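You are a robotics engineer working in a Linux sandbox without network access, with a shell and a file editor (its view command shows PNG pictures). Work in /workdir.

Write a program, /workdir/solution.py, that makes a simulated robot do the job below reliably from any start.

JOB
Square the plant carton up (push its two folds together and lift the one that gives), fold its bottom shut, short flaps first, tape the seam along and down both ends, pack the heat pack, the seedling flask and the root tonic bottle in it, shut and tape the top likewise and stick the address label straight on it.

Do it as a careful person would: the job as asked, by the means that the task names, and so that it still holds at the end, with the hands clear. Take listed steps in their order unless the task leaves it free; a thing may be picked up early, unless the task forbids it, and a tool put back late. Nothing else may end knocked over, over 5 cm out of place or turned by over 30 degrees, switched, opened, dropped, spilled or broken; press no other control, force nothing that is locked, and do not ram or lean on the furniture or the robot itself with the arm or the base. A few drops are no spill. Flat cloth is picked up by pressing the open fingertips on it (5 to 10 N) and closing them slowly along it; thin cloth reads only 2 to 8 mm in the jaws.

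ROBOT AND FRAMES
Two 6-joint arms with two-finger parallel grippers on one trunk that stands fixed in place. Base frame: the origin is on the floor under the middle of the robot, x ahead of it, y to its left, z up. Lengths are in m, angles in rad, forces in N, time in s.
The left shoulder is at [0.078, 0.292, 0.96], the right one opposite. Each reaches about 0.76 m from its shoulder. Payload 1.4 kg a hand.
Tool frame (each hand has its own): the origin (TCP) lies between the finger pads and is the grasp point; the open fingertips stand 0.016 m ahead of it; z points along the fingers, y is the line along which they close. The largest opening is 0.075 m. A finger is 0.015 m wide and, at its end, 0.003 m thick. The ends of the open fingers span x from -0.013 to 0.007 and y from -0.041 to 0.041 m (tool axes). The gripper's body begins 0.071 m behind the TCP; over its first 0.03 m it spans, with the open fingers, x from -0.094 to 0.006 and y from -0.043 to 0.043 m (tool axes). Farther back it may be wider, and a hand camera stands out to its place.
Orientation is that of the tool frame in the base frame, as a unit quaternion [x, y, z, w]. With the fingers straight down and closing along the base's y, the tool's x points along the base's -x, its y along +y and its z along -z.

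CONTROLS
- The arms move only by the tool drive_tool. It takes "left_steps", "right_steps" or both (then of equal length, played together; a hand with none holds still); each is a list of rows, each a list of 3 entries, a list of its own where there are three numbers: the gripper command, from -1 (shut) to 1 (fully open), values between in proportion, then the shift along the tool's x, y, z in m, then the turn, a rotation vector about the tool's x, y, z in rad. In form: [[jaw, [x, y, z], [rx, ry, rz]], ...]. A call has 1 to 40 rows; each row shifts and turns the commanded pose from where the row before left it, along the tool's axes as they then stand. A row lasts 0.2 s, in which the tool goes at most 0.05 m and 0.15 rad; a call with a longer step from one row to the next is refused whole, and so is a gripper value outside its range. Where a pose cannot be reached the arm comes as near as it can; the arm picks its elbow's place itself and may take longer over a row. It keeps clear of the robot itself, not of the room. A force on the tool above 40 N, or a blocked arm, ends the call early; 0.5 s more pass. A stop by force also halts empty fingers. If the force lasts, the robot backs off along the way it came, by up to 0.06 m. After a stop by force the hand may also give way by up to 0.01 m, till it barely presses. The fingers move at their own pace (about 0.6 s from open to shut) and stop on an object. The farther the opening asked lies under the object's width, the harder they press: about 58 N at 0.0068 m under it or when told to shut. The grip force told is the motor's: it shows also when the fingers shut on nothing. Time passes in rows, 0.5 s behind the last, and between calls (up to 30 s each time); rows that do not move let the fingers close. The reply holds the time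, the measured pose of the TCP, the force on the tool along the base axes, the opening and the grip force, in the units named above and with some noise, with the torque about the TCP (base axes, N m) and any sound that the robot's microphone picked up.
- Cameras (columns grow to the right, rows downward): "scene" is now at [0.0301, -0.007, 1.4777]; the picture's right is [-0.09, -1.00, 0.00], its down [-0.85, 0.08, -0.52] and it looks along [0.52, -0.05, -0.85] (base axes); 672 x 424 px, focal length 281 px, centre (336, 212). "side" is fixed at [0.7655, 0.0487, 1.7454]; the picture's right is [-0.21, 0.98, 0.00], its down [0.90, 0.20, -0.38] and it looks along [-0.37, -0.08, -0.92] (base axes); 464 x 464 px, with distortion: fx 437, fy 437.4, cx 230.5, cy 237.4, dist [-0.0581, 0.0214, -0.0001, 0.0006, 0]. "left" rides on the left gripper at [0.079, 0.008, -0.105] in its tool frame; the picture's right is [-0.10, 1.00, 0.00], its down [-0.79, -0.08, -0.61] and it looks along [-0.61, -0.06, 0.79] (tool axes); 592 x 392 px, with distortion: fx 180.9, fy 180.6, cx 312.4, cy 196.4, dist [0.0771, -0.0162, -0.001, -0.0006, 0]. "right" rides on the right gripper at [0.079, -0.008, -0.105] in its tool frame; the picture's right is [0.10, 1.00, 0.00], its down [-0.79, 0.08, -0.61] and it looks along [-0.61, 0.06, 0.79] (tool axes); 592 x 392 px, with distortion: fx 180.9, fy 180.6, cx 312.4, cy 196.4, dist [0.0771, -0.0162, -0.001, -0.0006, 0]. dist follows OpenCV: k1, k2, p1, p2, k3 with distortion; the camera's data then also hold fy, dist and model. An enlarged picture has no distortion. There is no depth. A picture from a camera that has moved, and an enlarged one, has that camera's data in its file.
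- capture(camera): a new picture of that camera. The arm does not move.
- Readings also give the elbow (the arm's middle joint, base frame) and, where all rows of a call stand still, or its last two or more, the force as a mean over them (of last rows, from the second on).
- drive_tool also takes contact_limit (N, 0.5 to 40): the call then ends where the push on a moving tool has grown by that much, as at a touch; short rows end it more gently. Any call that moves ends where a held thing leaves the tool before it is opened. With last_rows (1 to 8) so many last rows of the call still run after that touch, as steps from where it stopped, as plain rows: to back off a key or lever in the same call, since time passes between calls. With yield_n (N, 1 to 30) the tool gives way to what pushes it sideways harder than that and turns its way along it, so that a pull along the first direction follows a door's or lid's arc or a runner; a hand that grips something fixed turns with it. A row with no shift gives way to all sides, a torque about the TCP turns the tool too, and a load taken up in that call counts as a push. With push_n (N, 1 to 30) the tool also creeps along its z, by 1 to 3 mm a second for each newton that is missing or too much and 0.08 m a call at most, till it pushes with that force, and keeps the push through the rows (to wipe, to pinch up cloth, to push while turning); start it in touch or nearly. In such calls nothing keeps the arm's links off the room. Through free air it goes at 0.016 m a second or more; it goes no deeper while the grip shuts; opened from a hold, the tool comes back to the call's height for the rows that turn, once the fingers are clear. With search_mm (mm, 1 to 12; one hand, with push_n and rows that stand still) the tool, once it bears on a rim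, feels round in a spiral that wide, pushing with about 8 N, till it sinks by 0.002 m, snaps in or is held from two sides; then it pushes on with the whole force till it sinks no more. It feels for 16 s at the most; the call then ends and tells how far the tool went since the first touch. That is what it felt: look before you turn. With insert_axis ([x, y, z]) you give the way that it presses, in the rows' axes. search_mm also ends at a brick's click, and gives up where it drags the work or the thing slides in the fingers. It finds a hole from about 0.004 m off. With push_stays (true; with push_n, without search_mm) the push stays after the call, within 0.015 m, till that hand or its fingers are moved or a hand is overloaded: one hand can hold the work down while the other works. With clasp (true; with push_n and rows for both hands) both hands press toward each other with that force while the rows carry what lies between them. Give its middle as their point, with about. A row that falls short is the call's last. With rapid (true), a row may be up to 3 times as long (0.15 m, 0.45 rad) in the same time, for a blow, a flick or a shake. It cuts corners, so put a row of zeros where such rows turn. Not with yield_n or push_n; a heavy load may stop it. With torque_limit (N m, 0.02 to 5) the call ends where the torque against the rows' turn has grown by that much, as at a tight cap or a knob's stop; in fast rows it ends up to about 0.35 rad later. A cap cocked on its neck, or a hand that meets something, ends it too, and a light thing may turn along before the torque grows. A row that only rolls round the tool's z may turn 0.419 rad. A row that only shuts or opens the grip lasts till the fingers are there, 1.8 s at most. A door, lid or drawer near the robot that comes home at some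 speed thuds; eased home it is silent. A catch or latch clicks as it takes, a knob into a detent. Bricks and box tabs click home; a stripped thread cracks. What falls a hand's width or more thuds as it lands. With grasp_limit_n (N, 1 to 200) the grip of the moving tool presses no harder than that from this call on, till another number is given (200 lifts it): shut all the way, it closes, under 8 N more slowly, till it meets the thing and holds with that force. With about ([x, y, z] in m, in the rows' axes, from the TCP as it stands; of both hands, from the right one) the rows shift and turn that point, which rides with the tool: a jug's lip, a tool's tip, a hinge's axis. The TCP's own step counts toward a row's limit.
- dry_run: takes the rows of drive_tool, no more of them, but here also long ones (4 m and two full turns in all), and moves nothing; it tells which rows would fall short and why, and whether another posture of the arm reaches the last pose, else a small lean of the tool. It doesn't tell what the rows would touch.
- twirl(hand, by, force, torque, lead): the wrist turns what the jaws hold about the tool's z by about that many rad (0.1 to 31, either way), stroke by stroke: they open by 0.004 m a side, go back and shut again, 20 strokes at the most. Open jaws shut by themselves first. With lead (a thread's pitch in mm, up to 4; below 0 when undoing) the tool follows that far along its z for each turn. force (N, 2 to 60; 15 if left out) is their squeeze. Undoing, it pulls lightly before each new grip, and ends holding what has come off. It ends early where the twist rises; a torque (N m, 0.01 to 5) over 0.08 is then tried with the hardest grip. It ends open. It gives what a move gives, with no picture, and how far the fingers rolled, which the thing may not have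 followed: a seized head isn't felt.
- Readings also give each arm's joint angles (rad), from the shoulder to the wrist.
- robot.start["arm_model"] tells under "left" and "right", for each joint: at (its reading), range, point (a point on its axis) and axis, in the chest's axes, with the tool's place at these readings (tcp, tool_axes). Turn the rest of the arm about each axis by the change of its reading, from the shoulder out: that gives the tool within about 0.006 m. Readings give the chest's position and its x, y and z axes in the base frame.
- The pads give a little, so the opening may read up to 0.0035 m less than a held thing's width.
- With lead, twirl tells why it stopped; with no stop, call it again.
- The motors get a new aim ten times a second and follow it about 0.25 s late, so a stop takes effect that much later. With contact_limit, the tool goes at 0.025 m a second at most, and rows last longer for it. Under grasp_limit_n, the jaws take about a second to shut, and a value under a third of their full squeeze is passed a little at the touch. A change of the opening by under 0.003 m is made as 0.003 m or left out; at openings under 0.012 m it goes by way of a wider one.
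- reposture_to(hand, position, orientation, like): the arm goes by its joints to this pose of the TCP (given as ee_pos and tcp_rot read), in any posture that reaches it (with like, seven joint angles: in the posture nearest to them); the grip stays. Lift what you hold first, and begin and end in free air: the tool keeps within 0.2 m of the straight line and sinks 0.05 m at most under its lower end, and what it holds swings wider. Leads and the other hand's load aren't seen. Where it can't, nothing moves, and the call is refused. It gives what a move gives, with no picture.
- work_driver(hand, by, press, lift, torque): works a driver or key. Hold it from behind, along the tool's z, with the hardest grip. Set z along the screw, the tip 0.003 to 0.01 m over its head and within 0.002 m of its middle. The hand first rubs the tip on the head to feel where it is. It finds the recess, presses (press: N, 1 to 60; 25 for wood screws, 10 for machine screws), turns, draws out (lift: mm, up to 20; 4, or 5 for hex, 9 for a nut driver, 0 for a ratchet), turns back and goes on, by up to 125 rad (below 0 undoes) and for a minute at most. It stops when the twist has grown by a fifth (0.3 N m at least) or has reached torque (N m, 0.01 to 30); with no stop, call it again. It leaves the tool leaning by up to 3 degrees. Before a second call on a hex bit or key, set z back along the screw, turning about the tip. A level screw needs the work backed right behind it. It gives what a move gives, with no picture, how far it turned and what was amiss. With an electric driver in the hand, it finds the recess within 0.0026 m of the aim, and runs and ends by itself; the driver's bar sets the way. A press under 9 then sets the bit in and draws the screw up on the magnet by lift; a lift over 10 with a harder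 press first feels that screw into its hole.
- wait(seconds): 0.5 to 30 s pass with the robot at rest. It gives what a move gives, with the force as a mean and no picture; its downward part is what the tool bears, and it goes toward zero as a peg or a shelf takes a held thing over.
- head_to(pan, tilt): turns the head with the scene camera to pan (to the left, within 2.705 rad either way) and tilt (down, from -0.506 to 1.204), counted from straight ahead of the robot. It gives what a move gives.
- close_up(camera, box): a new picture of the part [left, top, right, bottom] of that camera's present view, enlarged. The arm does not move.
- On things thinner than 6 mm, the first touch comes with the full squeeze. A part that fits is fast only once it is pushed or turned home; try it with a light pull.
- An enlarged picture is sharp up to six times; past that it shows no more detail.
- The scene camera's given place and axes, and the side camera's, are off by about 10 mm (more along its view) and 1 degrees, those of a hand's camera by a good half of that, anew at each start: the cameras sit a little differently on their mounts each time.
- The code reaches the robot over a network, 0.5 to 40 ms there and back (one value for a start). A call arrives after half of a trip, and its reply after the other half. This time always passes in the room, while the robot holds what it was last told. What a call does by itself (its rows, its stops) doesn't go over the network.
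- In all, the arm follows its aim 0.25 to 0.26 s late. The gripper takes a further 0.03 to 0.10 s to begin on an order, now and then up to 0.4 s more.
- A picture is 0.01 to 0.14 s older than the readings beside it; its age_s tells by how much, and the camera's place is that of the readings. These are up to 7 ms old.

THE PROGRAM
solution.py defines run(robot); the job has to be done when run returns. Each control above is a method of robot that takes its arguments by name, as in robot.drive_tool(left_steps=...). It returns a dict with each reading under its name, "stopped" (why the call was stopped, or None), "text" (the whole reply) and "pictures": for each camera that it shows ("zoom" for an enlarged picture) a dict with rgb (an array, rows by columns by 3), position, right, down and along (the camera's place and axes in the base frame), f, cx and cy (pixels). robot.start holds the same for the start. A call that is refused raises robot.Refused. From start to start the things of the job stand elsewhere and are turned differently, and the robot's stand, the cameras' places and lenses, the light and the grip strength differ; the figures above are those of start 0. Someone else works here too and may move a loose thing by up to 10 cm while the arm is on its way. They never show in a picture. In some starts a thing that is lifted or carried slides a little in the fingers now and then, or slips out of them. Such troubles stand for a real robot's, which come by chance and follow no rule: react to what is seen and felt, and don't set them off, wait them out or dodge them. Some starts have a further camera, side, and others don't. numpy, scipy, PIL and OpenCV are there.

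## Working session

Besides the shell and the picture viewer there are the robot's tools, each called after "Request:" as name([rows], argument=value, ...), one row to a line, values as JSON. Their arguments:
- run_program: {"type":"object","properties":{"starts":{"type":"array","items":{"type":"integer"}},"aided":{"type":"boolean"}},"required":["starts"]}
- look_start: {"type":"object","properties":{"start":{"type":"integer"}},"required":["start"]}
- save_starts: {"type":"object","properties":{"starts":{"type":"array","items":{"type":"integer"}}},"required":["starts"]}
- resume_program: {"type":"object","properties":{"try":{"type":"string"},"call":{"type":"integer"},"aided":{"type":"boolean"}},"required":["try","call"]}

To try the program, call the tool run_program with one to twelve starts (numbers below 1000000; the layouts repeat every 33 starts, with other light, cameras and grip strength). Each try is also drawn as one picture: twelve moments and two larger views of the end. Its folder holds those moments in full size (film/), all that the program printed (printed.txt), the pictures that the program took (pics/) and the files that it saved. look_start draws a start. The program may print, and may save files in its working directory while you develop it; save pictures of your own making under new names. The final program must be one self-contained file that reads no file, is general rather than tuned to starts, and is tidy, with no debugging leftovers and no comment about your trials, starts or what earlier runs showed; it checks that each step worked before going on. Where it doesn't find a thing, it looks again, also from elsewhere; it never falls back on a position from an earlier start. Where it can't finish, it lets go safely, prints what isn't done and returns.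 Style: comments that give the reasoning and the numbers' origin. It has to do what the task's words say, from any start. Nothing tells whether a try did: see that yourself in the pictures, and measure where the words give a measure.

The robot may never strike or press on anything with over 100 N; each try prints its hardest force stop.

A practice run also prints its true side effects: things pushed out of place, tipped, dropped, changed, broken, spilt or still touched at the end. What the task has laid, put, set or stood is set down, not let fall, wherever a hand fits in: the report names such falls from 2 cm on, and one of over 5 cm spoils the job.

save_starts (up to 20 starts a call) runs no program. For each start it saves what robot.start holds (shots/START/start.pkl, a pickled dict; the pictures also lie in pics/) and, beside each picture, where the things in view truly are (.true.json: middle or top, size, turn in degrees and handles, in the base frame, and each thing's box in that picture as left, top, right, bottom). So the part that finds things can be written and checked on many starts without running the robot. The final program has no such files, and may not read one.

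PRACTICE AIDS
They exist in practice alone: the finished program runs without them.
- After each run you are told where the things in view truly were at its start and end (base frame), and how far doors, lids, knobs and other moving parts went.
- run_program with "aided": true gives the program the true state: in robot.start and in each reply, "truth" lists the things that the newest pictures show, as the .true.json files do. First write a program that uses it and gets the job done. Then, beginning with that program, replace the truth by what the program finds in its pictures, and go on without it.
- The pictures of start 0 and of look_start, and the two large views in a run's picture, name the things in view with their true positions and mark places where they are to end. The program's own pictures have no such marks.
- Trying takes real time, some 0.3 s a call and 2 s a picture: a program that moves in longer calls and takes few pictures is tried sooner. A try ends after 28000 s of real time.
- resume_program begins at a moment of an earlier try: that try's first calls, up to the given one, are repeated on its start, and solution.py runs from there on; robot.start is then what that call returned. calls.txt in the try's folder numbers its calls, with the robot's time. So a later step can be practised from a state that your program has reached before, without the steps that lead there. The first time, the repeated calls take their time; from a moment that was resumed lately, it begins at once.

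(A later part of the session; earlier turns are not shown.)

Request:
run_program(starts=[264,267,269,251], aided=true)

```text
start 264: the program ran to its end; ended at 90 s after 70 calls; force stops 0; side effects: mo label is still touched; picture: runs/152_start264/film.png
truly, at the start (base frame, m): plant carton middle [0.399, 0.044, 0.742], turned -78.0 degrees; heat pack middle [0.641, 0.237, 0.751], turned 24.0 degrees; plant carton inside top [0.351, 0.033, 0.818], turned -78.0 degrees; seedling flask middle [0.361, 0.239, 0.779], turned -95.0 degrees; root tonic bottle middle [0.454, 0.222, 0.781], turned 152.0 degrees; address label middle [0.423, -0.307, 0.815], turned -109.0 degrees; plant carton back bottom flap middle [0.339, -0.122, 0.751], turned to 0.0 degrees (shut 90.0, open 0.0); plant carton front bottom flap middle [0.308, 0.024, 0.742], turned to 0.0 degrees (shut 90.0, open 0.0); plant carton left bottom flap middle [0.304, 0.059, 0.748], turned to 0.0 degrees (shut 90.0, open 0.0); plant carton back wall middle [0.431, -0.103, 0.751], turned to 178.0 degrees (shut 90.0, open 0.0); plant carton left wall middle [0.392, 0.078, 0.748], turned to 2.0 degrees (shut 90.0, open 0.0); plant carton back top flap middle [0.522, -0.083, 0.751], turned to 0.0 degrees (shut 90.0, open 0.0); plant carton front top flap middle [0.491, 0.063, 0.742], turned to 0.0 degrees (shut 90.0, open 0.0); plant carton left top flap middle [0.48, 0.097, 0.748], turned to 0.0 degrees (shut 90.0, open 0.0); green tape gun middle [0.492, 0.387, 0.769], turned 1.0 degrees; label feeder middle [0.447, -0.315, 0.777], turned -109.0 degrees
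truly, at the end (base frame, m): heat pack middle [0.641, 0.237, 0.751], turned 24.0 degrees; plant carton inside top [0.351, 0.033, 0.818], turned -78.0 degrees; seedling flask middle [0.361, 0.239, 0.779], turned -95.0 degrees; root tonic bottle middle [0.454, 0.222, 0.781], turned 152.0 degrees; address label middle [0.369, -0.29, 0.894], turned -109.0 degrees; label feeder middle [0.447, -0.315, 0.777], turned -109.0 degrees; plant carton right bottom flap middle [0.35, -0.156, 0.744], turned to -0.0 degrees (shut 90.0, open 0.0); plant carton back bottom flap middle [0.339, -0.122, 0.751], turned to 0.0 degrees (shut 90.0, open 0.0); plant carton back wall middle [0.431, -0.103, 0.751], turned to 178.0 degrees (shut 90.0, open 0.0); plant carton back top flap middle [0.522, -0.083, 0.751], turned to 0.0 degrees (shut 90.0, open 0.0); plant carton front bottom flap middle [0.308, 0.024, 0.742], turned to 0.0 degrees (shut 90.0, open 0.0); plant carton left bottom flap middle [0.304, 0.059, 0.748], turned to 0.0 degrees (shut 90.0, open 0.0); green tape gun middle [0.492, 0.387, 0.769], turned 1.0 degrees; plant carton left wall middle [0.392, 0.078, 0.748], turned to 2.0 degrees (shut 90.0, open 0.0); pot deck middle [0.518, -0.595, 0.754], turned -2.0 degrees; plant carton front top flap middle [0.491, 0.063, 0.742], turned to 0.0 degrees (shut 90.0, open 0.0)
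truly, parts that move: plant carton back bottom flap turns from 90 (shut) to 0 (open) degrees: 0 at the start, 0 to 0 on the way, 0 at the end; plant carton front bottom flap turns from 90 (shut) to 0 (open) degrees: 0 at the start, 0 to 0 on the way, 0 at the end; plant carton left bottom flap turns from 90 (shut) to 0 (open) degrees: 0 at the start, 0 to 0 on the way, 0 at the end; plant carton back wall turns from 90 (shut) to 0 (open) degrees: 178 at the start, 178 to 178 on the way, 178 at the end; plant carton left wall turns from 90 (shut) to 0 (open) degrees: 2 at the start, 2 to 2 on the way, 2 at the end; plant carton back top flap turns from 90 (shut) to 0 (open) degrees: 0 at the start, 0 to 0 on the way, 0 at the end; plant carton front top flap turns from 90 (shut) to 0 (open) degrees: 0 at the start, 0 to 0 on the way, 0 at the end; plant carton left top flap turns from 90 (shut) to 0 (open) degrees: 0 at the start, 0 to 0 on the way, 0 at the end

start 267: the program ran to its end; ended at 88 s after 70 calls; force stops 0; side effects: mo label is still touched; picture: runs/152_start267/film.png
truly, at the start (base frame, m): plant carton middle [0.432, 0.06, 0.742], turned -57.0 degrees; heat pack middle [0.628, 0.202, 0.751], turned -160.0 degrees; plant carton inside top [0.39, 0.033, 0.818], turned -57.0 degrees; seedling flask middle [0.387, 0.236, 0.779], turned -88.0 degrees; root tonic bottle middle [0.644, 0.113, 0.781], turned -167.0 degrees; address label middle [0.4, -0.296, 0.815], turned -104.0 degrees; plant carton left bottom flap middle [0.337, 0.04, 0.748], turned to 0.0 degrees (shut 90.0, open 0.0); plant carton front bottom flap middle [0.353, 0.009, 0.742], turned to 0.0 degrees (shut 90.0, open 0.0); plant carton left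 wall middle [0.412, 0.089, 0.748], turned to 2.0 degrees (shut 90.0, open 0.0); plant carton back bottom flap middle [0.434, -0.117, 0.751], turned to 0.0 degrees (shut 90.0, open 0.0); plant carton left top flap middle [0.488, 0.138, 0.748], turned to 0.0 degrees (shut 90.0, open 0.0); plant carton front top flap middle [0.51, 0.111, 0.742], turned to 0.0 degrees (shut 90.0, open 0.0); green tape gun middle [0.494, 0.368, 0.769], turned 0.0 degrees; plant carton back wall middle [0.513, -0.066, 0.751], turned to 178.0 degrees (shut 90.0, open 0.0); label feeder middle [0.425, -0.303, 0.777], turned -104.0 degrees; plant carton back top flap middle [0.592, -0.015, 0.751], turned to 0.0 degrees (shut 90.0, open 0.0)
truly, at the end (base frame, m): plant carton middle [0.432, 0.06, 0.742], turned -57.0 degrees; heat pack middle [0.628, 0.202, 0.751], turned -160.0 degrees; plant carton inside top [0.39, 0.033, 0.818], turned -57.0 degrees; seedling flask middle [0.387, 0.236, 0.779], turned -88.0 degrees; root tonic bottle middle [0.644, 0.113, 0.781], turned -167.0 degrees; address label middle [0.348, -0.283, 0.893], turned -104.0 degrees; label feeder middle [0.425, -0.303, 0.777], turned -104.0 degrees; plant carton back bottom flap middle [0.434, -0.117, 0.751], turned to 0.0 degrees (shut 90.0, open 0.0); plant carton right bottom flap middle [0.457, -0.144, 0.744], turned to -0.0 degrees (shut 90.0, open 0.0); plant carton front bottom flap middle [0.353, 0.009, 0.742], turned to 0.0 degrees (shut 90.0, open 0.0); plant carton back wall middle [0.513, -0.066, 0.751], turned to 178.0 degrees (shut 90.0, open 0.0); plant carton left bottom flap middle [0.337, 0.04, 0.748], turned to 0.0 degrees (shut 90.0, open 0.0); green tape gun middle [0.494, 0.368, 0.769], turned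 0.0 degrees; plant carton left wall middle [0.412, 0.089, 0.748], turned to 2.0 degrees (shut 90.0, open 0.0); plant carton back top flap middle [0.592, -0.015, 0.751], turned to 0.0 degrees (shut 90.0, open 0.0); pot deck middle [0.518, -0.595, 0.754], turned -2.0 degrees
truly, parts that move: plant carton left bottom flap turns from 90 (shut) to 0 (open) degrees: 0 at the start, 0 to 0 on the way, 0 at the end; plant carton front bottom flap turns from 90 (shut) to 0 (open) degrees: 0 at the start, 0 to 0 on the way, 0 at the end; plant carton left wall turns from 90 (shut) to 0 (open) degrees: 2 at the start, 2 to 2 on the way, 2 at the end; plant carton back bottom flap turns from 90 (shut) to 0 (open) degrees: 0 at the start, 0 to 0 on the way, 0 at the end; plant carton left top flap turns from 90 (shut) to 0 (open) degrees: 0 at the start, 0 to 0 on the way, 0 at the end; plant carton front top flap turns from 90 (shut) to 0 (open) degrees: 0 at the start, 0 to 0 on the way, 0 at the end; plant carton back wall turns from 90 (shut) to 0 (open) degrees: 178 at the start, 178 to 178 on the way, 178 at the end; plant carton back top flap turns from 90 (shut) to 0 (open) degrees: 0 at the start, 0 to 0 on the way, 0 at the end

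start 269: the program ran to its end; ended at 88 s after 67 calls; force stops 0; side effects: mo label is still touched; picture: runs/152_start269/film.png
truly, at the start (base frame, m): plant carton middle [0.412, 0.149, 0.742], turned -71.0 degrees; heat pack middle [0.619, 0.342, 0.751], turned 127.0 degrees; plant carton inside top [0.365, 0.132, 0.818], turned -71.0 degrees; seedling flask middle [0.362, 0.359, 0.779], turned 118.0 degrees; root tonic bottle middle [0.492, 0.364, 0.781], turned 79.0 degrees; address label middle [0.459, -0.228, 0.815], turned -71.0 degrees; plant carton back bottom flap middle [0.373, -0.024, 0.751], turned to 0.0 degrees (shut 90.0, open 0.0); plant carton left bottom flap middle [0.316, 0.152, 0.748], turned to 0.0 degrees (shut 90.0, open 0.0); plant carton left wall middle [0.4, 0.182, 0.748], turned to 2.0 degrees (shut 90.0, open 0.0); plant carton front bottom flap middle [0.324, 0.117, 0.742], turned to 0.0 degrees (shut 90.0, open 0.0); plant carton back wall middle [0.462, 0.007, 0.751], turned to 178.0 degrees (shut 90.0, open 0.0); plant carton left top flap middle [0.485, 0.211, 0.748], turned to 0.0 degrees (shut 90.0, open 0.0); plant carton front top flap middle [0.501, 0.18, 0.742], turned to 0.0 degrees (shut 90.0, open 0.0); label feeder middle [0.484, -0.22, 0.777], turned -71.0 degrees; plant carton back top flap middle [0.55, 0.038, 0.751], turned to 0.0 degrees (shut 90.0, open 0.0); green tape gun middle [0.549, 0.476, 0.769], turned 1.0 degrees
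truly, at the end (base frame, m): heat pack middle [0.619, 0.342, 0.751], turned 127.0 degrees; plant carton inside top [0.365, 0.132, 0.818], turned -71.0 degrees; seedling flask middle [0.362, 0.359, 0.779], turned 118.0 degrees; root tonic bottle middle [0.492, 0.364, 0.781], turned 79.0 degrees; address label middle [0.412, -0.245, 0.897], turned -71.0 degrees; label feeder middle [0.484, -0.22, 0.777], turned -71.0 degrees; plant carton right bottom flap middle [0.388, -0.056, 0.744], turned to -0.0 degrees (shut 90.0, open 0.0); plant carton back bottom flap middle [0.373, -0.024, 0.751], turned to 0.0 degrees (shut 90.0, open 0.0); plant carton back wall middle [0.462, 0.007, 0.751], turned to 178.0 degrees (shut 90.0, open 0.0); pot deck middle [0.518, -0.495, 0.754], turned -2.0 degrees; plant carton back top flap middle [0.55, 0.038, 0.751], turned to 0.0 degrees (shut 90.0, open 0.0); green tape gun middle [0.549, 0.476, 0.769], turned 1.0 degrees; plant carton front bottom flap middle [0.324, 0.117, 0.742], turned to 0.0 degrees (shut 90.0, open 0.0)
truly, parts that move: plant carton back bottom flap turns from 90 (shut) to 0 (open) degrees: 0 at the start, 0 to 0 on the way, 0 at the end; plant carton left bottom flap turns from 90 (shut) to 0 (open) degrees: 0 at the start, 0 to 0 on the way, 0 at the end; plant carton left wall turns from 90 (shut) to 0 (open) degrees: 2 at the start, 2 to 2 on the way, 2 at the end; plant carton front bottom flap turns from 90 (shut) to 0 (open) degrees: 0 at the start, 0 to 0 on the way, 0 at the end; plant carton back wall turns from 90 (shut) to 0 (open) degrees: 178 at the start, 178 to 178 on the way, 178 at the end; plant carton left top flap turns from 90 (shut) to 0 (open) degrees: 0 at the start, 0 to 0 on the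 way, 0 at the end; plant carton front top flap turns from 90 (shut) to 0 (open) degrees: 0 at the start, 0 to 0 on the way, 0 at the end; plant carton back top flap turns from 90 (shut) to 0 (open) degrees: 0 at the start, 0 to 0 on the way, 0 at the end

start 251: the program ran to its end; ended at 89 s after 69 calls; force stops 0; side effects: mo label is still touched; picture: runs/152_start251/film.png
truly, at the start (base frame, m): plant carton middle [0.391, 0.063, 0.742], turned -90.0 degrees; heat pack middle [0.524, 0.239, 0.751], turned 78.0 degrees; plant carton inside top [0.342, 0.063, 0.818], turned -90.0 degrees; seedling flask middle [0.342, 0.248, 0.779], turned -91.0 degrees; root tonic bottle middle [0.406, 0.241, 0.781], turned -82.0 degrees; address label middle [0.468, -0.282, 0.815], turned -112.0 degrees; plant carton back bottom flap middle [0.297, -0.087, 0.751], turned to 0.0 degrees (shut 90.0, open 0.0); plant carton front bottom flap middle [0.297, 0.063, 0.742], turned to 0.0 degrees (shut 90.0, open 0.0); plant carton back wall middle [0.391, -0.087, 0.751], turned to 178.0 degrees (shut 90.0, open 0.0); plant carton left bottom flap middle [0.301, 0.098, 0.748], turned to 0.0 degrees (shut 90.0, open 0.0); plant carton left wall middle [0.391, 0.098, 0.748], turned to 2.0 degrees (shut 90.0, open 0.0); green tape gun middle [0.475, 0.378, 0.769], turned 1.0 degrees; plant carton back top flap middle [0.485, -0.087, 0.751], turned to 0.0 degrees (shut 90.0, open 0.0); plant carton left top flap middle [0.481, 0.098, 0.748], turned to 0.0 degrees (shut 90.0, open 0.0); plant carton front top flap middle [0.485, 0.063, 0.742], turned to 0.0 degrees (shut 90.0, open 0.0); label feeder middle [0.492, -0.292, 0.777], turned -112.0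 degrees
truly, at the end (base frame, m): heat pack middle [0.524, 0.239, 0.751], turned 78.0 degrees; plant carton inside top [0.342, 0.063, 0.818], turned -90.0 degrees; seedling flask middle [0.342, 0.248, 0.779], turned -91.0 degrees; root tonic bottle middle [0.406, 0.241, 0.781], turned -82.0 degrees; address label middle [0.422, -0.262, 0.895], turned -111.0 degrees; label feeder middle [0.492, -0.292, 0.777], turned -112.0 degrees; plant carton right wall middle [0.391, -0.122, 0.744], turned to 2.0 degrees (shut 90.0, open 0.0); plant carton right bottom flap middle [0.301, -0.122, 0.744], turned to -0.0 degrees (shut 90.0, open 0.0); plant carton back wall middle [0.391, -0.087, 0.751], turned to 178.0 degrees (shut 90.0, open 0.0); plant carton right top flap middle [0.481, -0.122, 0.744], turned to -0.0 degrees (shut 90.0, open 0.0); plant carton back bottom flap middle [0.297, -0.087, 0.751], turned to 0.0 degrees (shut 90.0, open 0.0); plant carton back top flap middle [0.485, -0.087, 0.751], turned to 0.0 degrees (shut 90.0, open 0.0); plant carton front bottom flap middle [0.297, 0.063, 0.742], turned to 0.0 degrees (shut 90.0, open 0.0); plant carton front top flap middle [0.485, 0.063, 0.742], turned to 0.0 degrees (shut 90.0, open 0.0); green tape gun middle [0.475, 0.378, 0.769], turned 1.0 degrees; plant carton left wall middle [0.391, 0.098, 0.748], turned to 2.0 degrees (shut 90.0, open 0.0)
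truly, parts that move: plant carton back bottom flap turns from 90 (shut) to 0 (open) degrees: 0 at the start, 0 to 0 on the way, 0 at the end; plant carton front bottom flap turns from 90 (shut) to 0 (open) degrees: 0 at the start, 0 to 0 on the way, 0 at the end; plant carton back wall turns from 90 (shut) to 0 (open) degrees: 178 at the start, 178 to 178 on the way, 178 at the end; plant carton left bottom flap turns from 90 (shut) to 0 (open) degrees: 0 at the start, 0 to 0 on the way, 0 at the end; plant carton left wall turns from 90 (shut) to 0 (open) degrees: 2 at the start, 2 to 2 on the way, 2 at the end; plant carton back top flap turns from 90 (shut) to 0 (open) degrees: 0 at the start, 0 to 0 on the way, 0 at the end; plant carton left top flap turns from 90 (shut) to 0 (open) degrees: 0 at the start, 0 to 0 on the way, 0 at the end; plant carton front top flap turns from 90 (shut) to 0 (open) degrees: 0 at the start, 0 to 0 on the way, 0 at the end
```

```bash
cd /workdir && grep -n -i "stop\|force" runs/150_start264/calls.txt | grep -v contact_limit | cut -c1-220 | head; tail -2 runs/150_start264/calls.txt | cut -c1-200; cat runs/150_start264/printed.txt; for s in 264 267 269 251; do grep -h "L search\|L pre\|scene \[" runs/152_start$s/log.txt | cut -c1-170 | head -4; done; ./final; cp solution.py final_v2.py
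```

```text
1415 2270.0 s drive_tool
1416 2277.6 s drive_tool
Stopped, as the label is not in the jaws. Not done: stick the label on; press it down.
[44] scene [-0.0005  0.0013 -0.0042 -0.0073 -0.     -0.0079] [ 0.4049 -0.0264  0.225 ]
  L search ([0.423, -0.307, 0.815], -109.0) est [ 0.4173 -0.3031  0.815 ] tip [ 0.2494 -0.5272  0.9851]
  L pre ([0.418, -0.309, 0.823], -109.0) est [ 0.4151 -0.3054  0.8111] tip [ 0.3757 -0.2947  0.8244]
[44] scene [-0.0032  0.0021 -0.0099 -0.0165  0.0051 -0.0026] [ 0.482  -0.0044  0.5731]
  L search ([0.4, -0.296, 0.815], -104.0) est [ 0.4088 -0.2958  0.815 ] tip [ 0.2662 -0.5522  0.9898]
  L pre ([0.401, -0.297, 0.822], -104.0) est [ 0.4095 -0.2962  0.812 ] tip [ 0.3714 -0.2865  0.8261]
[44] scene [ 0.0025 -0.0034  0.0059  0.0066  0.0078 -0.0086] [0.4301 0.0832 0.3472]
  L search ([0.459, -0.228, 0.815], -71.0) est [ 0.4566 -0.2223  0.815 ] tip [ 0.2512 -0.5363  0.986 ]
  L pre ([0.461, -0.228, 0.824], -71.0) est [ 0.4497 -0.22    0.8123] tip [ 0.4126 -0.2319  0.8266]
[44] scene [-0.0047 -0.0008 -0.0051 -0.0057 -0.0144  0.0018] [ 0.3889 -0.0176 -0.0033]
  L search ([0.468, -0.282, 0.815], -112.0) est [ 0.4659 -0.2866  0.815 ] tip [ 0.2548 -0.5459  0.9851]
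  L pre ([0.468, -0.282, 0.82], -112.0) est [ 0.4711 -0.2845  0.8088] tip [ 0.4319 -0.2697  0.8191]
solution.py 3101 lines; longest 150
```

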